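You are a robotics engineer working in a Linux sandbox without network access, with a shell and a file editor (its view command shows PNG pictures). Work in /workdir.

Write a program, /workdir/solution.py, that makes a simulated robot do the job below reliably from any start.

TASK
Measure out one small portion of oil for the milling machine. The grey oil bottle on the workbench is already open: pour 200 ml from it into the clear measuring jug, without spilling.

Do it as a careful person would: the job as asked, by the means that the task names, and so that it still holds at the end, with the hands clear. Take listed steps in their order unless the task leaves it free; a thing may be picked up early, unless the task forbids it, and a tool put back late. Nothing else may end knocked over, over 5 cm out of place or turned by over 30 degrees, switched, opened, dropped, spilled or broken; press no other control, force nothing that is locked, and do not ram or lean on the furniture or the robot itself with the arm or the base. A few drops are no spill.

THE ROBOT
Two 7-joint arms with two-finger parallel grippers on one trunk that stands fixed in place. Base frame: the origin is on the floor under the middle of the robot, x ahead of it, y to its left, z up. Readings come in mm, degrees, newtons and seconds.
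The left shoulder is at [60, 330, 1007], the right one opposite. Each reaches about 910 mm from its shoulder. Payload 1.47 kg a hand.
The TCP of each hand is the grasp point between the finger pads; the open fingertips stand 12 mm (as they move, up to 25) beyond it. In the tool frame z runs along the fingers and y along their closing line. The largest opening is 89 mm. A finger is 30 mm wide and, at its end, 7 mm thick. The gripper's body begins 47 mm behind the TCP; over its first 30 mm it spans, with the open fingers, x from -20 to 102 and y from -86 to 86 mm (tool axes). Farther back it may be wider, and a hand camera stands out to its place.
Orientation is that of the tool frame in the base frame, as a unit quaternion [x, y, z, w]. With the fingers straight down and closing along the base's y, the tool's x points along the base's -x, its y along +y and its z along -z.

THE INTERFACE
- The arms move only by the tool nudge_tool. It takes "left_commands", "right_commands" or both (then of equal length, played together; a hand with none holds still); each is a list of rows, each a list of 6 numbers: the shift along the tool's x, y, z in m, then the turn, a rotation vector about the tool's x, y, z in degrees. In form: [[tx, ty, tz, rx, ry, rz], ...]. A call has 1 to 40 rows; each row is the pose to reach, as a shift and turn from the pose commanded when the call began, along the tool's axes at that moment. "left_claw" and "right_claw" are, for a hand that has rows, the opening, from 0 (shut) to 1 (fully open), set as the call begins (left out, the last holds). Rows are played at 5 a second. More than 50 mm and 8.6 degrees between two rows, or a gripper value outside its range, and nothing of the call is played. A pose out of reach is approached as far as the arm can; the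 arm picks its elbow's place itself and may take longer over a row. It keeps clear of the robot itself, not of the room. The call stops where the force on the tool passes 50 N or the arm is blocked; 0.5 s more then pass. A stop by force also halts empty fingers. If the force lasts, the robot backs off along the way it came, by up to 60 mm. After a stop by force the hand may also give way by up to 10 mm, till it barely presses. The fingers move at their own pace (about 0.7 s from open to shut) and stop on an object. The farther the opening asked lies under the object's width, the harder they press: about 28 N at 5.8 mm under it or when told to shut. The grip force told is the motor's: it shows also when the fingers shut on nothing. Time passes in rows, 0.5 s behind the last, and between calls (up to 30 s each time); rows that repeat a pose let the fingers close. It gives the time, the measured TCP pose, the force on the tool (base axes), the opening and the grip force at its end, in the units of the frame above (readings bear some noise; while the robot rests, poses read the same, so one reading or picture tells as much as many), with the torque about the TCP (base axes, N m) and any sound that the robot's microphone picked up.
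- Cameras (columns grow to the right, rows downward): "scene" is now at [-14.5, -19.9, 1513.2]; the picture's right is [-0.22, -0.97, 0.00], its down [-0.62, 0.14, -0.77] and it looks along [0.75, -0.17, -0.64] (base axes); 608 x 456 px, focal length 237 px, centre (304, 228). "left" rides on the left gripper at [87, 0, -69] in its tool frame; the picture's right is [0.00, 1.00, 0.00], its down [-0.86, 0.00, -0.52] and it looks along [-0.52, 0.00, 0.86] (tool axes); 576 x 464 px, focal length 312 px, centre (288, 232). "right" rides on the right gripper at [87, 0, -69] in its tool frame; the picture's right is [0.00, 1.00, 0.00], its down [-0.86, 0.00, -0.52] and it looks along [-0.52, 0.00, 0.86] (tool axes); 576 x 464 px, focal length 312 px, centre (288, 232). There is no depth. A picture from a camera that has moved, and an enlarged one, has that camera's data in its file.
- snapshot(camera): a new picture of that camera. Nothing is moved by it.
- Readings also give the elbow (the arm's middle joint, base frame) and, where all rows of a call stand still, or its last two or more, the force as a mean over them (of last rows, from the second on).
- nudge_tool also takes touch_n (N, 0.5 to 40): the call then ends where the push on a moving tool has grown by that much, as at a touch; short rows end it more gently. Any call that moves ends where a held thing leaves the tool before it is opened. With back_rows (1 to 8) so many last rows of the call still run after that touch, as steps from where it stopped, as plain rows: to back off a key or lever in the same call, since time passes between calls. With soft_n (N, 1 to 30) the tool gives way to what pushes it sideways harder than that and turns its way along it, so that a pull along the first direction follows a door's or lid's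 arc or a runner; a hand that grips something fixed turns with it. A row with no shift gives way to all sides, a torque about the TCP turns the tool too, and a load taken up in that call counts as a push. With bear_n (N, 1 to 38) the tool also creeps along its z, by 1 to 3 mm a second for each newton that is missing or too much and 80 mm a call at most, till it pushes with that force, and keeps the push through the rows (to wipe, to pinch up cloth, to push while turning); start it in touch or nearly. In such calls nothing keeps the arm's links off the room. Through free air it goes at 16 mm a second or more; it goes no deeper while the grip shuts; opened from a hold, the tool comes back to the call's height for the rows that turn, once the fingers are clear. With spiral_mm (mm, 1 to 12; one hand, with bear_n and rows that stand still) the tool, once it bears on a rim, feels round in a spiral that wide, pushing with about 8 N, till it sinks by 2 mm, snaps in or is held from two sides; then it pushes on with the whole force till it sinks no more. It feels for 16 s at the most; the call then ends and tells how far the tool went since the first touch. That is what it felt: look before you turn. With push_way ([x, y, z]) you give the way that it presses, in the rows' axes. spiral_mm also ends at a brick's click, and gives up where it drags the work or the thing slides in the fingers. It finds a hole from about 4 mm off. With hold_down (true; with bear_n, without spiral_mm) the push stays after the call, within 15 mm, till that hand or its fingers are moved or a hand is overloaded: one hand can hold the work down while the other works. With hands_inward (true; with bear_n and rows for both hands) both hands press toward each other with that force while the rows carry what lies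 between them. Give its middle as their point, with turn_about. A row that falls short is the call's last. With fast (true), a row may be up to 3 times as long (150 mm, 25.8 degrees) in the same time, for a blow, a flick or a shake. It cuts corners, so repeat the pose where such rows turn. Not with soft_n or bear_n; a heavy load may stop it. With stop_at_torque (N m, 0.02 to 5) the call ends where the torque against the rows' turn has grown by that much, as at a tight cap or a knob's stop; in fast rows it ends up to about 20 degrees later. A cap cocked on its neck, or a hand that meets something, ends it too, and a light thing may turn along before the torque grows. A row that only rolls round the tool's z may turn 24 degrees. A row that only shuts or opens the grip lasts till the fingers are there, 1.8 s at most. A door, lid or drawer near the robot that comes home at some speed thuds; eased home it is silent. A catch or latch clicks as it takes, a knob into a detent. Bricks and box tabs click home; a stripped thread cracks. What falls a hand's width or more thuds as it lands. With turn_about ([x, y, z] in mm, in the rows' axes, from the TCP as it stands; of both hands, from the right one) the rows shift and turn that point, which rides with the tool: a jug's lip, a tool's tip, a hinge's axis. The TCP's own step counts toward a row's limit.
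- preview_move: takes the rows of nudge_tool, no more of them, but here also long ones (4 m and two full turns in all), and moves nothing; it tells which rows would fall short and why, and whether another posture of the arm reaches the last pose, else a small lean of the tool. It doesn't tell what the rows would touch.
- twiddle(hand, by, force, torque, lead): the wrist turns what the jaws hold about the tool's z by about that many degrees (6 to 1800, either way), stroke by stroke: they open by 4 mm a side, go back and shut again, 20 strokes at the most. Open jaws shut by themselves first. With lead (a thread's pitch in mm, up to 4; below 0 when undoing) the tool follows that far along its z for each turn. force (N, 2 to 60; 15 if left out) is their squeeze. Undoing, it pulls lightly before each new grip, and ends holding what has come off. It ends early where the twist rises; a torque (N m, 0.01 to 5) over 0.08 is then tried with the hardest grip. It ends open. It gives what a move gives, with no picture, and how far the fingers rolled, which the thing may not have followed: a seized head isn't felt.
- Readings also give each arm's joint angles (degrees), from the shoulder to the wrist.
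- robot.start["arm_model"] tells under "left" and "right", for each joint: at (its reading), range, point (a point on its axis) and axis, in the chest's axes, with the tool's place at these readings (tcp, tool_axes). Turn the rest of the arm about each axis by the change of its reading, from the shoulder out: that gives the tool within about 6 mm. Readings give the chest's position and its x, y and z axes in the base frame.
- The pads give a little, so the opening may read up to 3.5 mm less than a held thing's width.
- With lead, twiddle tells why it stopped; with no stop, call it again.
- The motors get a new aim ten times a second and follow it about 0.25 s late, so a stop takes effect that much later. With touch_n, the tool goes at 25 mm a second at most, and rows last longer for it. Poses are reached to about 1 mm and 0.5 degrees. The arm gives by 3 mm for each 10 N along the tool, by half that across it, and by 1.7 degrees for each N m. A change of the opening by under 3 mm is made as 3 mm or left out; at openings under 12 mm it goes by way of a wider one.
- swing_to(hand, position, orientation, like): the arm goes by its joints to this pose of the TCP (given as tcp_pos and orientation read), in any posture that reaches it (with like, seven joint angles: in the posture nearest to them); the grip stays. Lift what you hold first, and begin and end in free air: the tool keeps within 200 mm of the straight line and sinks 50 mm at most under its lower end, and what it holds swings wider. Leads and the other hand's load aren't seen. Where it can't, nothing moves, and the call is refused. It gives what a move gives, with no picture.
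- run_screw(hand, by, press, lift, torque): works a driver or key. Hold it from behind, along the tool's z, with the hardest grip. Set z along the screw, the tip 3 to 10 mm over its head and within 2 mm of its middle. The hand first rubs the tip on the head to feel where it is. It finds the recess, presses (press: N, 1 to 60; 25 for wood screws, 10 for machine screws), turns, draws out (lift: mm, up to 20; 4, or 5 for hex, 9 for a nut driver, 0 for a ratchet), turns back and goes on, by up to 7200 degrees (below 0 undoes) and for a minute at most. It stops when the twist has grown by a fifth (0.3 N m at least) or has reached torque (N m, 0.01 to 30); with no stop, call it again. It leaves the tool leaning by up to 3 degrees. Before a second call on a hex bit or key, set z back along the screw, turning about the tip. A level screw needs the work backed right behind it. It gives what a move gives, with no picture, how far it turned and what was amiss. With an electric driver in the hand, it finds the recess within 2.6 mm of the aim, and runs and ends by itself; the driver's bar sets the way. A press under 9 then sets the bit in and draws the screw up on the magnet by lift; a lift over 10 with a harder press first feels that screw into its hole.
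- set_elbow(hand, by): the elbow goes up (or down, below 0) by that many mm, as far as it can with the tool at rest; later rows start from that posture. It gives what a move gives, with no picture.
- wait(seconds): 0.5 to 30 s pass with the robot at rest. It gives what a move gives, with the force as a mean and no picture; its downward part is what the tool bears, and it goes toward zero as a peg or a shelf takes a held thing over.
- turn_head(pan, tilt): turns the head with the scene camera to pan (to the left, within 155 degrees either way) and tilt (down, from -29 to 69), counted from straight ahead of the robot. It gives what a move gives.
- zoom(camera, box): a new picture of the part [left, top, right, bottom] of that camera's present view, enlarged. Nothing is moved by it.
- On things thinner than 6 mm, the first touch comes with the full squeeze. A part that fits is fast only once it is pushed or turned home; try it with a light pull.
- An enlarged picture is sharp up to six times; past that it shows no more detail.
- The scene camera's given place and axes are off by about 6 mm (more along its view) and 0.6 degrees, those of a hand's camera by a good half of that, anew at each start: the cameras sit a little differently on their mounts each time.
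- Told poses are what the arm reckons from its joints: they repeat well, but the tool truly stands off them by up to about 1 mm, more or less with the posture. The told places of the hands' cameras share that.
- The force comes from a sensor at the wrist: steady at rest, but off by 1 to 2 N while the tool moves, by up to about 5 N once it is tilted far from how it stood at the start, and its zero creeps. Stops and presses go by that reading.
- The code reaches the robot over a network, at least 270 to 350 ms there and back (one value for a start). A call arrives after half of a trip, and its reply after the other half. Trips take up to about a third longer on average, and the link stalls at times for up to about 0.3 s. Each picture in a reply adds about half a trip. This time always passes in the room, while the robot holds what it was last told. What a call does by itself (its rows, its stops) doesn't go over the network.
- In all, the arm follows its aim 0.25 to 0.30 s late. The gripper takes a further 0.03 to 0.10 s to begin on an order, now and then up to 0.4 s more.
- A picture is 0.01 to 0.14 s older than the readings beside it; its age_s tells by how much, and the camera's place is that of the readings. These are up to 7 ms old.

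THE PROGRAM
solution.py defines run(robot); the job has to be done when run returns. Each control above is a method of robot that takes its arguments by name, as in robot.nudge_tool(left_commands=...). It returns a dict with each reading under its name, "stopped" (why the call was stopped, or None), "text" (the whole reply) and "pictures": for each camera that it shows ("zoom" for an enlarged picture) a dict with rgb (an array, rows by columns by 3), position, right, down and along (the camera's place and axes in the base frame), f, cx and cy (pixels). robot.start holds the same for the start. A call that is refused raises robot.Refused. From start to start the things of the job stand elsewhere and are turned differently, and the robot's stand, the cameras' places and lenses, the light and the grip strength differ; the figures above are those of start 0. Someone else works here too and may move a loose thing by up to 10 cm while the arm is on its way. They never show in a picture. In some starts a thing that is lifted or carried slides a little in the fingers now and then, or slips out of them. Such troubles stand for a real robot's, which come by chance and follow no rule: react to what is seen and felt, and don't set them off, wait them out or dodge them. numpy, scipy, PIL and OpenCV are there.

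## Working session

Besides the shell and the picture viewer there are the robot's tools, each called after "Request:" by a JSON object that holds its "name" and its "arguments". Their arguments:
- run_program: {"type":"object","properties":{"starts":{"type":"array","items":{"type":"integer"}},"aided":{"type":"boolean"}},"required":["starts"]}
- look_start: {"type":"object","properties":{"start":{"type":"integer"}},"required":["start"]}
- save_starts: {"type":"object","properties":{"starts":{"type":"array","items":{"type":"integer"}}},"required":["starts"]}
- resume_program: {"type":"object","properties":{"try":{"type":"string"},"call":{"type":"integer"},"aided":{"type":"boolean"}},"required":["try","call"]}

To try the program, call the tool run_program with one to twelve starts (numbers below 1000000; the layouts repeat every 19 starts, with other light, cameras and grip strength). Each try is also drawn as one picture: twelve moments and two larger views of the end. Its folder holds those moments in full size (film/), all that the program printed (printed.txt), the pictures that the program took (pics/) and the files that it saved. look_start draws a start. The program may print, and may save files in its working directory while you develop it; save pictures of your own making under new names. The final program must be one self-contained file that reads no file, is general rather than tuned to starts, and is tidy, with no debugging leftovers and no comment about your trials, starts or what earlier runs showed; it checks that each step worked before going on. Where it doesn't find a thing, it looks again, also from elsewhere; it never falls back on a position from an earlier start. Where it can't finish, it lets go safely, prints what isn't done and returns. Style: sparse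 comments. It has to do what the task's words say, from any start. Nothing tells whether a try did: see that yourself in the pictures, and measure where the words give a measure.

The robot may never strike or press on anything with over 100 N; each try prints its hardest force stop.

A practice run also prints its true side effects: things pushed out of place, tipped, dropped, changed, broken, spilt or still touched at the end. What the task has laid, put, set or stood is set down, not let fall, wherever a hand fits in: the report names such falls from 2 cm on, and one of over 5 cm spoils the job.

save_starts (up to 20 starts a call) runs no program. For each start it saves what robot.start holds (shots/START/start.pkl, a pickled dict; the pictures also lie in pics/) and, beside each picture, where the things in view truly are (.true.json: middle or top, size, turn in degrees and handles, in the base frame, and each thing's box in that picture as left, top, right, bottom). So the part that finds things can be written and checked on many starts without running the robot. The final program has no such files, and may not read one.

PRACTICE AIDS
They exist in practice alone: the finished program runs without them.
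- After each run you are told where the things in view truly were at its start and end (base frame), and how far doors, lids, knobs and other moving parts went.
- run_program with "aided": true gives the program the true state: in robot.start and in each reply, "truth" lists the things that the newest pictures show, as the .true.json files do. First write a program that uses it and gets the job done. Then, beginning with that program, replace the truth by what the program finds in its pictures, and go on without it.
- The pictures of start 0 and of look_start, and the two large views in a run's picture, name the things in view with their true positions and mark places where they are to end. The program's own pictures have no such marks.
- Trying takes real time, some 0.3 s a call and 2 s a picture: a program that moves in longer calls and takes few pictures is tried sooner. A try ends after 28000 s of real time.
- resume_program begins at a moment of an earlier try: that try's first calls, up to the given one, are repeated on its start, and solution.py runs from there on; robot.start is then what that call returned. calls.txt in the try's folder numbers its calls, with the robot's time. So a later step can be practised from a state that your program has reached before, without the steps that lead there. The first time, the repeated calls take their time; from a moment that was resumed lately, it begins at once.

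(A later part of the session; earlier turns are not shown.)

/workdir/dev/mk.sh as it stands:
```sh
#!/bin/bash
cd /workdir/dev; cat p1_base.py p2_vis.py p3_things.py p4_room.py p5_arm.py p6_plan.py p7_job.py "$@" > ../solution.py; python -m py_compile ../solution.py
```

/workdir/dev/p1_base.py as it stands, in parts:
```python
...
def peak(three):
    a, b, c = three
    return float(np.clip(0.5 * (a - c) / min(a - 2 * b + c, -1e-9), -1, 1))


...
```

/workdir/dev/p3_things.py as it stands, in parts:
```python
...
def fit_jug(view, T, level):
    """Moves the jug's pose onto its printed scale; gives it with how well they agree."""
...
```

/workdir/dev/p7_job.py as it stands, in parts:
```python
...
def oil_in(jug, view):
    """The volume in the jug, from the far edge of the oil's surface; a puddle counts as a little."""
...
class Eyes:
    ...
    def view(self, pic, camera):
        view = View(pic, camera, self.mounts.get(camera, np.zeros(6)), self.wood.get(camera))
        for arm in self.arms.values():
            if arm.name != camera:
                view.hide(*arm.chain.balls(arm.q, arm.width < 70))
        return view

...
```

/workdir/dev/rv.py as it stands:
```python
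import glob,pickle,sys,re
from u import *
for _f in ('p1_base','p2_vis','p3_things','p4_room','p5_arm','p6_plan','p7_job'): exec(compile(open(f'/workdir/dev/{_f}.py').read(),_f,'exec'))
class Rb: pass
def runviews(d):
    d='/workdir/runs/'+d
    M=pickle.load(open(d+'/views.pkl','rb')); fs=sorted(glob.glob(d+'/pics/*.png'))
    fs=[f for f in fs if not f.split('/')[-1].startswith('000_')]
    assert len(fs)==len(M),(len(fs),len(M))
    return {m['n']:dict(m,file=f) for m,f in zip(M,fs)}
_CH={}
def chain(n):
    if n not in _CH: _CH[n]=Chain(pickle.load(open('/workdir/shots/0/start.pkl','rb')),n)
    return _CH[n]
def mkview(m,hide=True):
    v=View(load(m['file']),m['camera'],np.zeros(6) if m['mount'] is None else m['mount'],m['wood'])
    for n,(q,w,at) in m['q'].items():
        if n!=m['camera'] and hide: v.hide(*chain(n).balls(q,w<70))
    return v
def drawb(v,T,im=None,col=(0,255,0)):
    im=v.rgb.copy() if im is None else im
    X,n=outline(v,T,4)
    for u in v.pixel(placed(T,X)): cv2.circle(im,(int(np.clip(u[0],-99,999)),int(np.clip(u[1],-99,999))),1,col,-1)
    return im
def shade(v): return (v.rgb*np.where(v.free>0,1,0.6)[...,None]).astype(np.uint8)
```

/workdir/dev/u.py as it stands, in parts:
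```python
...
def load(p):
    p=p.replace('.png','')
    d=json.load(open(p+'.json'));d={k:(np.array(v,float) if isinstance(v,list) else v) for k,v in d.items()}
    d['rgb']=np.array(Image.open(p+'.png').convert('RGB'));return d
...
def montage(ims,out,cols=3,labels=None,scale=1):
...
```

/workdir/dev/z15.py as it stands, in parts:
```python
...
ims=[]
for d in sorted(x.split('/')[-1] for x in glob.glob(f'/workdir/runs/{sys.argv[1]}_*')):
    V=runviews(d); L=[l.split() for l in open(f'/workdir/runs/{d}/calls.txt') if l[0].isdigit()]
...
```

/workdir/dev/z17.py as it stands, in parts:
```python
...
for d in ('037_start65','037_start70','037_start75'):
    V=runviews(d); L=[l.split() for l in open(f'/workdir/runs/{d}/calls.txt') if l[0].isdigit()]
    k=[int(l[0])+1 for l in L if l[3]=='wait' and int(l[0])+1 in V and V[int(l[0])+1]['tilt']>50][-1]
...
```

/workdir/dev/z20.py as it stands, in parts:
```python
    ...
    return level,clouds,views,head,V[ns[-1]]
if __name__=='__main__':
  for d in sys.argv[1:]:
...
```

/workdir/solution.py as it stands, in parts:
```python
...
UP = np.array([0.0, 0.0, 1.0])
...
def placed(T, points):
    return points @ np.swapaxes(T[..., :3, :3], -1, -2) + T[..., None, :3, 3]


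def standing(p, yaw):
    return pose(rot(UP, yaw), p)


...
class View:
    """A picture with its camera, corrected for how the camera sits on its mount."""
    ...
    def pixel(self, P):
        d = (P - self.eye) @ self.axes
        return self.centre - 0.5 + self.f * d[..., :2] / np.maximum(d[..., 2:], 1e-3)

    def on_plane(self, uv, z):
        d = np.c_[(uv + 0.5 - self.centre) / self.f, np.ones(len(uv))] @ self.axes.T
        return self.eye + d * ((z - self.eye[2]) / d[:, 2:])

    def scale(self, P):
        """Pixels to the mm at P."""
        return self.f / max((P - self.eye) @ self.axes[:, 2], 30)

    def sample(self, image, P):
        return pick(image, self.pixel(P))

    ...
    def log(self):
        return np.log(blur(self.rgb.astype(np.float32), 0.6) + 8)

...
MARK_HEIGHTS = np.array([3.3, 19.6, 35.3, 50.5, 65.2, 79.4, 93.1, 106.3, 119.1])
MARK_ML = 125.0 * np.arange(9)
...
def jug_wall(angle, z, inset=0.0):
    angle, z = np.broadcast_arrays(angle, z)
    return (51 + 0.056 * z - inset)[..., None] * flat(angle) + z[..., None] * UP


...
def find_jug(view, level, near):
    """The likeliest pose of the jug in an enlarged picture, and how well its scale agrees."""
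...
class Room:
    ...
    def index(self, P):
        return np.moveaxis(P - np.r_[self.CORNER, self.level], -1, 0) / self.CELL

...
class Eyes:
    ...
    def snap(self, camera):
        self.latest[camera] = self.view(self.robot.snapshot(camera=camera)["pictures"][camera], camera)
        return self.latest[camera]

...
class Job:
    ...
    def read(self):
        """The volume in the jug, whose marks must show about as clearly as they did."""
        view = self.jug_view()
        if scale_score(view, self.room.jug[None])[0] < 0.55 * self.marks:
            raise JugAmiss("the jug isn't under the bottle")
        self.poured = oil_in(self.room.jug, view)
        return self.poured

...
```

```bash
cd /workdir/dev; mkdir -p old/v050; cp p?_*.py old/v050/; ./mk.sh; cat > z25.py <<'E'
import sys
from rv import *
ims=[]
for d in sorted(glob.glob(f'/workdir/runs/{sys.argv[1]}_*')):
    L=[l.split() for l in open(d+'/calls.txt') if l[0].isdigit()]
    fs=[f for f in sorted(glob.glob(d+'/pics/*.png')) if not f.split('/')[-1].startswith('000_')]
    P=[i for i,l in enumerate(L) if l[3] in ('zoom','snapshot')]; assert len(P)==len(fs)
    i=[i for i,l in enumerate(L) if l[3]=='wait' and float(l[1])-float(L[i-1][1])>3 and L[i+1][3]=='zoom'][-1]
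    v=View(load(fs[P.index(i+1)]),'scene',wood=np.array([.5,.1]))
    c=v.on_plane(np.array([v.rgb.shape[1::-1]])/2.,993.)[0]
    jug,m=find_jug(v,880.,standing(c-110*UP,0))
    # near edge: where the side of the oil (redder) gives way to its surface
    z=np.arange(12,45,.2); W=jug[:3,3]+jug_wall(np.r_[np.arange(140,156,1.),np.arange(194,226,1.)],z[:,None],3.)+z[:,None,None]*(jug[:3,2]-UP)
    t=np.median(v.sample(v.log[...,0]-v.log[...,1],W),axis=1); k=np.argmax(ndimage.gaussian_filter1d(t[:-8]-t[8:],2))
    ml=np.interp(z[k+4],MARK_HEIGHTS,MARK_ML); print(d[-3:],'match %.2f near edge %.0f'%(m,ml),end='; ')
    c=v.pixel(placed(jug,jug_wall(180,32)[None])[0]); h=int(30*v.scale(jug[:3,3])); S=300; Z=S/(2*h)
    x0,y0=int(c[0])-h,int(c[1])-h
    im=cv2.resize(np.ascontiguousarray(np.pad(v.rgb,((0,200),(0,200),(0,0)))[y0:y0+2*h,x0:x0+2*h]),(S,S),interpolation=cv2.INTER_CUBIC).astype(float)
    im=np.clip(im*170/np.percentile(im,95),0,255).astype(np.uint8)
    for vol,col in ((150,(0,255,255)),(200,(0,255,0)),(250,(255,255,255))):
        zz=np.interp(vol,MARK_ML,MARK_HEIGHTS)
        for u in (v.pixel(jug[:3,3]+jug_wall(np.arange(130,250,12),zz,3.0)+zz*(jug[:3,2]-UP))+0.5-[x0,y0])*Z: cv2.circle(im,(int(u[0]),int(u[1])),2,col,-1)
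    cv2.putText(im,d.split('/')[-1],(5,18),0,0.55,(255,255,0),2); ims.append(im)
montage(ims,'/tmp/z25.png',4)
E
python z25.py 050; echo; cd ..; python - <<'E'
import ast,re,collections
s=open('solution.py').read(); t=ast.parse(s)
names=collections.Counter(re.findall(r'[A-Za-z_]\w*',s)); defs=set()
for n in ast.walk(t):
    if isinstance(n,(ast.FunctionDef,ast.ClassDef)): defs.add(n.name)
    if isinstance(n,ast.Name) and isinstance(n.ctx,ast.Store): defs.add(n.id)
    if isinstance(n,ast.Attribute) and isinstance(n.ctx,ast.Store): defs.add(n.attr)
print('once:',[d for d in defs if names[d]<2],'long:',[i+1 for i,l in enumerate(s.split('\n')) if len(l)>120],len(s.split('\n')))
print([l.strip() for l in s.split('\n') if re.search(r'open\(|pickle|truth|start \d|trial|debug',l)]); print(s[-330:])
E
```

```text
149 match 0.88 near edge 203; 150 match 0.89 near edge 192; 151 match 0.87 near edge 193; 152 match 0.87 near edge 195; 153 match 0.88 near edge 197; 154 match 0.88 near edge 195; 155 match 0.88 near edge 193; 156 match 0.88 near edge 205; 157 match 0.90 near edge 195; 158 match 0.91 near edge 200; 161 match 0.88 near edge 197; 165 match 0.87 near edge 193; 
once: [] long: [] 1435
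[]
t done: the bottle may not be back in its place.")


def run(robot):
    job = Job(robot)
    for attempt in range(ATTEMPTS):
        try:
            job.work(attempt)
            break
        except (Setback, robot.Refused) as trouble:
            print(f"Setback: {trouble}.")
    else:
        job.give_up()
    job.report()
```

Request:
{"name": "run_program", "arguments": {"starts": [200,201,202,203,204,205,206,207,208,209,210,211]}}

```text
start 200: the program ran to its end; ended at 147 s after 110 calls; force stops 0; side effects: none; picture: runs/054_start200/film.png
truly, at the start (base frame, mm): way oil bottle middle [559.0, 133.0, 991.0], turned 117.0 degrees; measuring jug middle [698.0, 204.0, 954.0], turned -91.0 degrees
truly, at the end (base frame, mm): way oil bottle middle [562.0, 133.0, 991.0], turned 117.0 degrees; measuring jug middle [698.0, 205.0, 953.0], turned -90.0 degrees; deburring stone middle [610.0, -390.0, 892.0], turned 0.0 degrees; job card middle [600.0, -200.0, 881.0], turned -90.0 degrees; microfibre cloth middle [700.0, 419.0, 883.0], its own corners [[536.0, 588.0, 884.0], [534.0, 265.0, 883.0], [854.0, 255.0, 883.0], [859.0, 579.0, 883.0]], 100% lying open; parts scale tare button middle [584.0, -655.0, 899.0], slid to -0.0 (shut 0.0, open 2.0)
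truly, parts that move: parts scale tare button slides from 0 (shut) to 2 (open) mm: -0 at the start, -0 to -0 on the way, -0 at the end; spray button slides from 0 (shut) to 4 (open) mm: -0 at the start, -0 to -0 on the way, -0 at the end; left workbench drawer slides from 0 (shut) to 465 (open) mm: 0 at the start, 0 to 0 on the way, 0 at the end
Done: about 200 ml of oil are in the jug.

start 201: the program ran to its end; ended at 163 s after 115 calls; force stops 0; side effects: none; picture: runs/054_start201/film.png
truly, at the start (base frame, mm): way oil bottle middle [591.0, -120.0, 991.0], turned 99.0 degrees; measuring jug middle [748.0, 154.0, 954.0], turned -91.0 degrees
truly, at the end (base frame, mm): way oil bottle middle [592.0, -122.0, 991.0], turned 100.0 degrees; measuring jug middle [748.0, 155.0, 953.0], turned -90.0 degrees; deburring stone middle [660.0, -440.0, 892.0], turned 0.0 degrees; job card middle [650.0, -250.0, 881.0], turned -90.0 degrees
truly, parts that move: spray button slides from 0 (shut) to 4 (open) mm: -0 at the start, -0 to -0 on the way, -0 at the end; left workbench drawer slides from 0 (shut) to 465 (open) mm: 0 at the start, 0 to 0 on the way, 0 at the end
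Done: about 200 ml of oil are in the jug.

start 202: the program ran to its end; ended at 160 s after 113 calls; force stops 0; side effects: none; picture: runs/054_start202/film.png
truly, at the start (base frame, mm): way oil bottle middle [541.0, -59.0, 991.0], turned -70.0 degrees; measuring jug middle [698.0, 104.0, 954.0], turned -91.0 degrees
truly, at the end (base frame, mm): way oil bottle middle [537.0, -43.0, 991.0], turned -74.0 degrees; measuring jug middle [698.0, 105.0, 953.0], turned -90.0 degrees; deburring stone middle [610.0, -490.0, 892.0], turned 0.0 degrees; job card middle [600.0, -300.0, 881.0], turned -90.0 degrees; microfibre cloth middle [700.0, 319.0, 883.0], its own corners [[536.0, 488.0, 884.0], [534.0, 165.0, 883.0], [854.0, 155.0, 883.0], [859.0, 479.0, 883.0]], 100% lying open
truly, parts that move: spray button slides from 0 (shut) to 4 (open) mm: -0 at the start, -0 to -0 on the way, -0 at the end; left workbench drawer slides from 0 (shut) to 465 (open) mm: 0 at the start, 0 to 0 on the way, 0 at the end
Done: about 201 ml of oil are in the jug.

start 203: the program ran to its end; ended at 245 s after 187 calls; force stops 0; side effects: none; picture: runs/054_start203/film.png
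truly, at the start (base frame, mm): way oil bottle middle [783.0, -311.0, 991.0], turned 97.0 degrees; measuring jug middle [798.0, 104.0, 954.0], turned -91.0 degrees
truly, at the end (base frame, mm): way oil bottle middle [785.0, -312.0, 991.0], turned 97.0 degrees; measuring jug middle [798.0, 105.0, 953.0], turned -90.0 degrees; deburring stone middle [710.0, -490.0, 892.0], turned 0.0 degrees; job card middle [700.0, -300.0, 881.0], turned -90.0 degrees
truly, parts that move: spray button slides from 0 (shut) to 4 (open) mm: -0 at the start, -0 to -0 on the way, -0 at the end; spray bottle trigger turns from 0 (shut) to 20 (open) degrees: -0 at the start, -0 to -0 on the way, -0 at the end; left workbench drawer slides from 0 (shut) to 465 (open) mm: 0 at the start, 0 to 0 on the way, 0 at the end
Done: about 202 ml of oil are in the jug.

start 204: the program ran to its end; ended at 240 s after 178 calls; force stops 0; side effects: none; picture: runs/054_start204/film.png
truly, at the start (base frame, mm): way oil bottle middle [739.0, -17.0, 991.0], turned 47.0 degrees; measuring jug middle [798.0, 154.0, 954.0], turned -91.0 degrees
truly, at the end (base frame, mm): way oil bottle middle [742.0, -15.0, 991.0], turned 46.0 degrees; measuring jug middle [798.0, 155.0, 953.0], turned -90.0 degrees; deburring stone middle [710.0, -440.0, 892.0], turned 0.0 degrees
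truly, parts that move: spray button slides from 0 (shut) to 4 (open) mm: -0 at the start, -0 to -0 on the way, -0 at the end; left workbench drawer slides from 0 (shut) to 465 (open) mm: 0 at the start, 0 to 0 on the way, 0 at the end; spray bottle trigger turns from 0 (shut) to 20 (open) degrees: -0 at the start, -0 to -0 on the way, -0 at the end
Done: about 205 ml of oil are in the jug.

start 205: the program ran to its end; ended at 155 s after 116 calls; force stops 0; side effects: none; picture: runs/054_start205/film.png
truly, at the start (base frame, mm): way oil bottle middle [657.0, 17.0, 991.0], turned -53.0 degrees; measuring jug middle [798.0, 104.0, 954.0], turned -91.0 degrees
truly, at the end (base frame, mm): way oil bottle middle [655.0, 20.0, 991.0], turned -53.0 degrees; measuring jug middle [798.0, 105.0, 953.0], turned -90.0 degrees; deburring stone middle [710.0, -490.0, 892.0], turned 0.0 degrees; job card middle [700.0, -300.0, 881.0], turned -90.0 degrees
truly, parts that move: spray button slides from 0 (shut) to 4 (open) mm: -0 at the start, -0 to -0 on the way, -0 at the end; left workbench drawer slides from 0 (shut) to 465 (open) mm: 0 at the start, 0 to 0 on the way, 0 at the end
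Done: about 197 ml of oil are in the jug.

start 206: the program ran to its end; ended at 292 s after 216 calls; force stops 0; side effects: none; picture: runs/054_start206/film.png
truly, at the start (base frame, mm): way oil bottle middle [721.0, -121.0, 991.0], turned 108.0 degrees; measuring jug middle [748.0, 154.0, 954.0], turned -91.0 degrees
truly, at the end (base frame, mm): way oil bottle middle [724.0, -121.0, 991.0], turned 107.0 degrees; measuring jug middle [748.0, 155.0, 953.0], turned -90.0 degrees; deburring stone middle [660.0, -440.0, 892.0], turned 0.0 degrees; job card middle [650.0, -250.0, 881.0], turned -90.0 degrees
truly, parts that move: spray button slides from 0 (shut) to 4 (open) mm: -0 at the start, -0 to -0 on the way, -0 at the end; left workbench drawer slides from 0 (shut) to 465 (open) mm: 0 at the start, 0 to 0 on the way, 0 at the end; spray bottle trigger turns from 0 (shut) to 20 (open) degrees: -0 at the start, -0 to -0 on the way, -0 at the end
Setback: the bottle has slipped in the fingers.
Done: about 195 ml of oil are in the jug.

start 207: the program ran to its end; ended at 388 s after 298 calls; force stops 0; side effects: none; picture: runs/054_start207/film.png
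truly, at the start (base frame, mm): way oil bottle middle [634.0, -118.0, 991.0], turned -66.0 degrees; measuring jug middle [648.0, 104.0, 954.0], turned -91.0 degrees; job card middle [550.0, -300.0, 881.0], turned -90.0 degrees; spray button middle [750.0, -130.0, 1051.0], slid to -0.0 (shut 0.0, open 4.0)
truly, at the end (base frame, mm): way oil bottle middle [637.0, -120.0, 991.0], turned -67.0 degrees; measuring jug middle [648.0, 105.0, 953.0], turned -90.0 degrees; deburring stone middle [560.0, -490.0, 892.0], turned 0.0 degrees; job card middle [550.0, -300.0, 881.0], turned -90.0 degrees; microfibre cloth middle [650.0, 319.0, 883.0], its own corners [[486.0, 488.0, 884.0], [484.0, 165.0, 883.0], [804.0, 155.0, 883.0], [809.0, 479.0, 883.0]], 100% lying open; rubber stamp middle [730.0, -330.0, 919.0], turned -90.0 degrees; spray button middle [750.0, -130.0, 1051.0], slid to -0.0 (shut 0.0, open 4.0)
truly, parts that move: spray button slides from 0 (shut) to 4 (open) mm: -0 at the start, -0 to -0 on the way, -0 at the end; spray bottle trigger turns from 0 (shut) to 20 (open) degrees: -0 at the start, -0 to -0 on the way, -0 at the end; left workbench drawer slides from 0 (shut) to 465 (open) mm: 0 at the start, 0 to 0 on the way, 0 at the end
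Setback: the bottle has slipped in the fingers.
Setback: the bottle has slipped in the fingers.
Setback: the bottle didn't come up.
Done: about 200 ml of oil are in the jug.

start 208: the program ran to its end; ended at 141 s after 105 calls; force stops 0; side effects: none; picture: runs/054_start208/film.png
truly, at the start (base frame, mm): way oil bottle middle [641.0, 25.0, 991.0], turned -82.0 degrees; measuring jug middle [798.0, 104.0, 954.0], turned -91.0 degrees
truly, at the end (base frame, mm): way oil bottle middle [643.0, 26.0, 991.0], turned -81.0 degrees; measuring jug middle [798.0, 105.0, 953.0], turned -90.0 degrees; deburring stone middle [710.0, -490.0, 892.0], turned 0.0 degrees; job card middle [700.0, -300.0, 881.0], turned -90.0 degrees
truly, parts that move: spray button slides from 0 (shut) to 4 (open) mm: -0 at the start, -0 to -0 on the way, -0 at the end; left workbench drawer slides from 0 (shut) to 465 (open) mm: 0 at the start, 0 to 0 on the way, 0 at the end
Done: about 200 ml of oil are in the jug.

start 209: the program ran to its end; ended at 150 s after 105 calls; force stops 0; side effects: none; picture: runs/054_start209/film.png
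truly, at the start (base frame, mm): way oil bottle middle [645.0, -163.0, 991.0], turned -64.0 degrees; measuring jug middle [798.0, 54.0, 954.0], turned -91.0 degrees
truly, at the end (base frame, mm): way oil bottle middle [646.0, -161.0, 991.0], turned -63.0 degrees; measuring jug middle [798.0, 55.0, 953.0], turned -90.0 degrees; job card middle [700.0, -350.0, 881.0], turned -90.0 degrees; deburring stone middle [710.0, -540.0, 892.0], turned 0.0 degrees
truly, parts that move: spray button slides from 0 (shut) to 4 (open) mm: -0 at the start, -0 to -0 on the way, -0 at the end; left workbench drawer slides from 0 (shut) to 465 (open) mm: 0 at the start, 0 to 0 on the way, 0 at the end
Done: about 202 ml of oil are in the jug.

start 210: the program ran to its end; ended at 169 s after 125 calls; force stops 0; side effects: none; picture: runs/054_start210/film.png
truly, at the start (base frame, mm): way oil bottle middle [561.0, -144.0, 991.0], turned -43.0 degrees; measuring jug middle [698.0, 104.0, 954.0], turned -91.0 degrees
truly, at the end (base frame, mm): way oil bottle middle [561.0, -143.0, 991.0], turned -43.0 degrees; measuring jug middle [698.0, 105.0, 953.0], turned -90.0 degrees; deburring stone middle [610.0, -490.0, 892.0], turned 0.0 degrees; job card middle [600.0, -300.0, 881.0], turned -90.0 degrees; microfibre cloth middle [700.0, 319.0, 883.0], its own corners [[536.0, 488.0, 884.0], [534.0, 165.0, 883.0], [854.0, 155.0, 883.0], [859.0, 479.0, 883.0]], 100% lying open
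truly, parts that move: spray button slides from 0 (shut) to 4 (open) mm: -0 at the start, -0 to -0 on the way, -0 at the end; left workbench drawer slides from 0 (shut) to 465 (open) mm: 0 at the start, 0 to 0 on the way, 0 at the end
Done: about 201 ml of oil are in the jug.

start 211: the program ran to its end; ended at 249 s after 193 calls; force stops 0; side effects: none; picture: runs/054_start211/film.png
truly, at the start (base frame, mm): way oil bottle middle [838.0, -241.0, 991.0], turned -5.0 degrees; measuring jug middle [698.0, 104.0, 954.0], turned -91.0 degrees
truly, at the end (base frame, mm): way oil bottle middle [841.0, -241.0, 991.0], turned -7.0 degrees; measuring jug middle [698.0, 105.0, 953.0], turned -90.0 degrees; deburring stone middle [610.0, -490.0, 892.0], turned 0.0 degrees; job card middle [600.0, -300.0, 881.0], turned -90.0 degrees; microfibre cloth middle [700.0, 319.0, 883.0], its own corners [[536.0, 488.0, 884.0], [534.0, 165.0, 883.0], [854.0, 155.0, 883.0], [859.0, 479.0, 883.0]], 100% lying open
truly, parts that move: spray button slides from 0 (shut) to 4 (open) mm: -0 at the start, -0 to -0 on the way, -0 at the end; spray bottle trigger turns from 0 (shut) to 20 (open) degrees: -0 at the start, -0 to -0 on the way, -0 at the end; left workbench drawer slides from 0 (shut) to 465 (open) mm: 0 at the start, 0 to 0 on the way, 0 at the end
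Done: about 200 ml of oil are in the jug.
```

```bash
cd /workdir/dev; python z25.py 054; echo; cmp ../solution.py ../runs/054_start211/solution.py && echo same-file
```

```text
200 match 0.89 near edge 192; 201 match 0.91 near edge 200; 202 match 0.88 near edge 197; 203 match 0.90 near edge 205; 204 match 0.86 near edge 197; 205 match 0.89 near edge 198; 206 match 0.90 near edge 182; 207 match 0.91 near edge 200; 208 match 0.90 near edge 197; 209 match 0.88 near edge 195; 210 match 0.92 near edge 205; 211 match 0.90 near edge 193; 
same-file
```

View /tmp/z25.png

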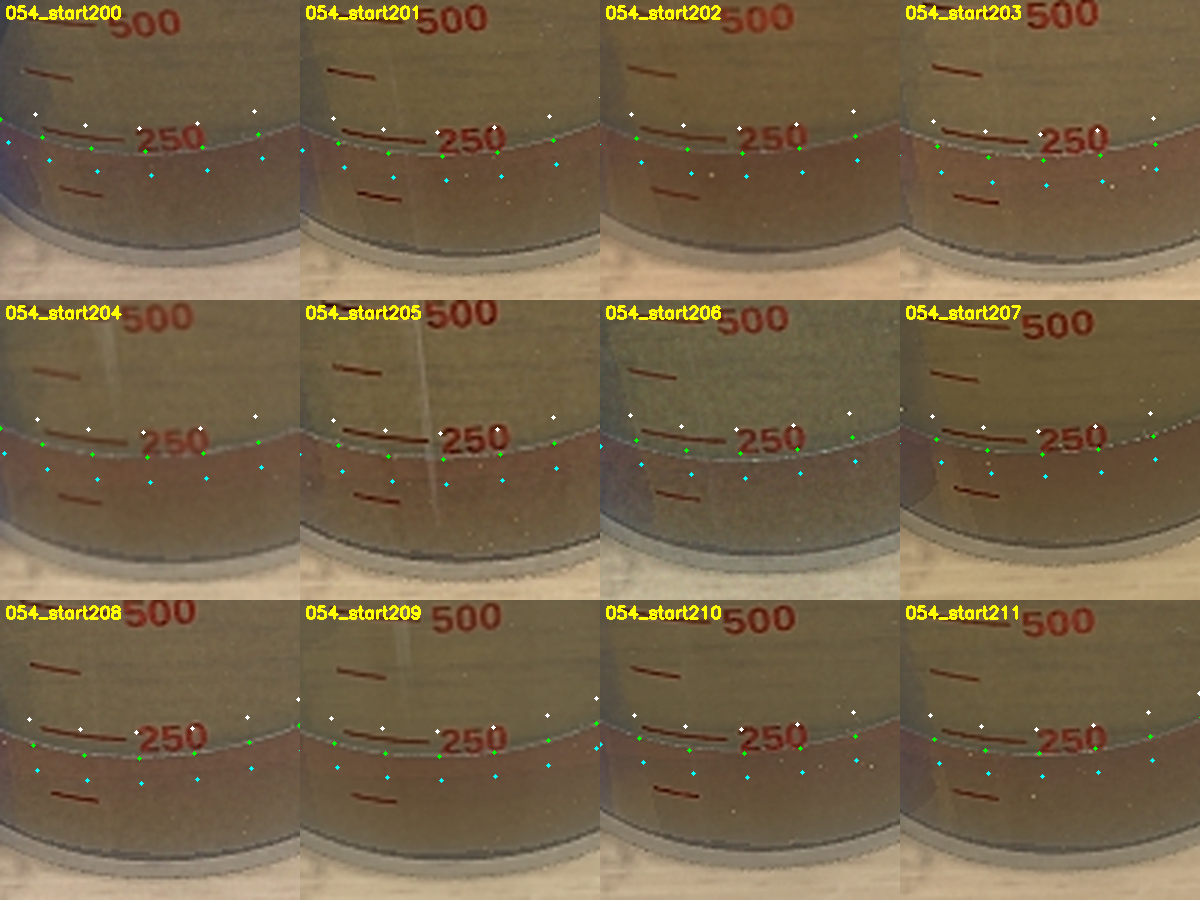

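```bash
cd /workdir/dev; cat > z31.py <<'E'
import sys
from rv import *
def near(v,jug):
    z=np.arange(12,45,.1); W=jug[:3,3]+jug_wall(np.r_[np.arange(140,156,1.),np.arange(194,226,1.)],z[:,None],3.)+z[:,None,None]*(jug[:3,2]-UP)
    t=np.median(v.sample(v.log[...,0]-v.log[...,1],W),axis=1); k=np.argmax(ndimage.gaussian_filter1d(t[:-16]-t[16:],4))
    return np.interp(z[k+8],MARK_HEIGHTS,MARK_ML)
if __name__=='__main__':
  for d in sys.argv[1:]:
    d='/workdir/runs/'+d
    L=[l.split() for l in open(d+'/calls.txt') if l[0].isdigit()]
    fs=[f for f in sorted(glob.glob(d+'/pics/*.png')) if not f.split('/')[-1].startswith('000_')]
    P=[i for i,l in enumerate(L) if l[3] in ('zoom','snapshot')]
    i=[i for i,l in enumerate(L) if l[3]=='wait' and float(l[1])-float(L[i-1][1])>3 and L[i+1][3]=='zoom'][-1]
    k0=P.index(i+1); v0=View(load(fs[k0]),'scene',wood=np.array([.5,.1]))
    c=v0.on_plane(np.array([v0.rgb.shape[1::-1]])/2.,993.)[0]
    jug0,m=find_jug(v0,880.,standing(c-110*UP,0)); print(d[-12:],end=': ')
    for k in range(k0,len(fs)):
        if 'zoom' not in fs[k]: continue
        v=View(load(fs[k]),'scene',wood=np.array([.5,.1]))
        if abs(v.f/v0.f-1)>.15 or np.linalg.norm(v.pixel(c)-np.array(v.rgb.shape[1::-1])/2)>40: continue
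        jug,m=fit_jug(v,jug0,880.)
        if m>.8: print('[t%s near %.0f far %.0f lean %.1f z%.1f]'%(L[P[k]][1],near(v,jug),oil_in(jug,v),np.degrees(jug[0,2]),jug[2,3]),end=' ')
    print()
E
python z31.py 054_start206 054_start203 054_start200
```

```text
054_start206: [t148.6 near 183 far 186 lean -0.2 z881.0] [t162.0 near 183 far 186 lean -0.2 z880.9] [t174.0 near 182 far 185 lean -0.3 z881.7] [t179.0 near 182 far 183 lean -0.3 z882.3] [t272.8 near 178 far 181 lean -0.5 z883.2] [t278.5 near 182 far 185 lean -0.2 z880.8] 
054_start203: [t155.5 near 203 far 210 lean 0.6 z885.3] [t168.6 near 205 far 214 lean 0.8 z883.5] [t226.0 near 204 far 211 lean 0.7 z884.6] [t231.2 near 205 far 211 lean 0.7 z884.7] 
054_start200: [t106.5 near 191 far 188 lean -0.2 z882.6] [t119.5 near 190 far 189 lean -0.1 z881.9] [t124.2 near 189 far 187 lean -0.2 z882.6] 
```

```bash
cd /workdir/dev; cat > z32.py <<'E'
import sys
from rv import *
def near_edge(jug,view,ml):
    z=np.interp(ml,MARK_ML,MARK_HEIGHTS)+np.arange(-5.5,5.6,0.25)
    arc=np.r_[np.arange(140,156),np.arange(194,226)]
    wall=jug[:3,3]+jug_wall(arc,z[:,None],3.0)+z[:,None,None]*(jug[:3,2]-UP)
    red=view.sample(view.log[...,0]-view.log[...,1],wall)
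    step=ndimage.gaussian_filter1d(np.median(red[:-8]-red[8:],axis=1),1.5)
    k=1+step[1:-1].argmax()
    return np.interp(z[k+4]+0.25*peak(step[k-1:k+2]),MARK_HEIGHTS,MARK_ML),step[k]
R=[]
for d in sorted(x.split('/')[-1] for a in sys.argv[1:] for x in glob.glob(f'/workdir/runs/{a}_*')):
    V=runviews(d); ks=[k for k in V if V[k]['tilt']>55 and V[k]['camera']=='scene']
    row=[]
    for k in ks[-9:]:
        v=mkview(V[k],False); far=oil_in(V[k]['jug'],v)
        if far>45: n,s=near_edge(V[k]['jug'],v,far); row.append((far,n-far,s))
    R.append((d,np.array(row)))
pickle.dump(R,open('/tmp/z32.pkl','wb'))
for d,r in R[-12:]: print(d[-3:],' '.join('%.0f:%+.0f/%.2f'%tuple(x) for x in r))
fin=np.array([r[-1,1] for d,r in R]); print(len(R),'final off',fin.mean().round(1),fin.std().round(1),fin.min().round(1),fin.max().round(1))
for lo,hi in ((45,70),(70,100),(100,130),(130,160),(160,185)):
    e=np.array([x[1]-r[-1,1] for d,r in R for x in r[:-1] if lo<=x[0]<hi]); s=[x[2] for d,r in R for x in r[:-1] if lo<=x[0]<hi]
    print(lo,hi,len(e),e.mean().round(1),e.std().round(1),'step',np.min(s).round(3),np.median(s).round(3))
E
python z32.py 046 048 049 050
```

```text
149 57:-8/0.02 81:-7/0.06 105:-7/0.06 126:-4/0.07 145:-5/0.07 164:-5/0.08 205:-7/0.11
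150 59:+1/0.04 81:-3/0.06 109:-5/0.07 129:-6/0.07 149:-8/0.07 168:-16/0.07 199:-10/0.10
151 50:-0/0.03 81:+10/0.07 100:+6/0.06 120:+2/0.08 136:-3/0.09 155:-3/0.10 165:-2/0.09 202:-6/0.13
152 55:-5/0.03 75:+6/0.08 104:-3/0.08 123:-5/0.09 139:-1/0.10 153:-4/0.08 167:-1/0.10 199:-9/0.12
153 60:-8/0.02 92:-7/0.06 114:-5/0.08 135:-5/0.07 153:-3/0.08 171:-7/0.07 201:-6/0.11
154 57:-6/0.02 82:-0/0.06 106:-6/0.07 126:-3/0.06 145:-5/0.07 161:-8/0.07 201:-8/0.11
155 83:+1/0.08 109:-2/0.08 131:-0/0.08 149:+1/0.09 164:-3/0.09 202:-7/0.12
156 62:-6/0.03 85:+0/0.07 108:-3/0.08 132:-4/0.09 149:+0/0.09 163:-2/0.08 202:-7/0.12
157 46:-5/0.03 76:-2/0.09 101:-4/0.08 124:-7/0.08 136:-5/0.08 154:-4/0.10 164:-3/0.08 200:-8/0.13
158 45:+2/0.03 76:+4/0.08 94:+5/0.09 113:+1/0.09 132:-2/0.09 151:-2/0.11 162:-1/0.10 197:-7/0.14
161 77:-11/0.04 99:-8/0.07 123:-2/0.08 150:-2/0.08 169:-6/0.09 201:-5/0.11
165 56:+1/0.04 85:+1/0.08 113:-8/0.06 133:-5/0.09 145:-2/0.09 164:-2/0.10 202:-7/0.13
48 final off -7.0 1.3 -9.6 -3.9
45 70 41 5.1 7.1 step 0.016 0.031
70 100 51 5.5 5.5 step 0.041 0.074
100 130 69 4.1 3.2 step 0.061 0.079
130 160 92 3.4 2.2 step 0.061 0.084
160 185 53 2.2 3.5 step 0.064 0.087
```

```bash
cd /workdir; ls; ls dev | head -100; wc -l solution.py; ls runs | tail -8
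```

```text
__pycache__
dev
pics
runs
shots
solution.py
start0
tools_list.py
b1.py
base.py
c1.py
cal.pkl
data.py
dry.py
exp1.py
exp10.py
exp11.py
exp12.py
exp13.py
exp2.py
exp20.py
exp21.py
exp22.py
exp23.py
exp24.py
exp25.py
exp3.py
exp30.py
exp31.py
exp32.py
exp4.py
exp5.py
exp6.py
exp7.py
exp8.py
exp9.py
faults.py
fitb.py
fl1.py
fl2.py
hooks.py
j1.py
j2.py
j3.py
k2.py
kin0.py
lib.py
m1.py
m2.py
m3.py
m4.py
m5.py
mk.sh
old
p1_base.py
p2_vis.py
p3_things.py
p4_room.py
p5_arm.py
p6_plan.py
p7_job.py
res.py
rooms.pkl
rooms2.pkl
rv.py
st1.py
t1.py
t10.py
t11.py
t12.py
t2.py
t3.py
t4.py
t5.py
t6.py
t7.py
t8.py
t9.py
trk.py
u.py
vis.py
x1.py
x2.py
x3.py
x4.py
x5.py
xh.py
y1.py
y2.py
y3.py
y4.py
y5.py
y6.py
z1.py
z10.py
z11.py
z12.py
z13.py
z14.py
z15.py
z16.py
z17.py
z18.py
z19.py
z2.py
z20.py
z21.py
z22.py
1434 solution.py
054_start204
054_start205
054_start206
054_start207
054_start208
054_start209
054_start210
054_start211
```

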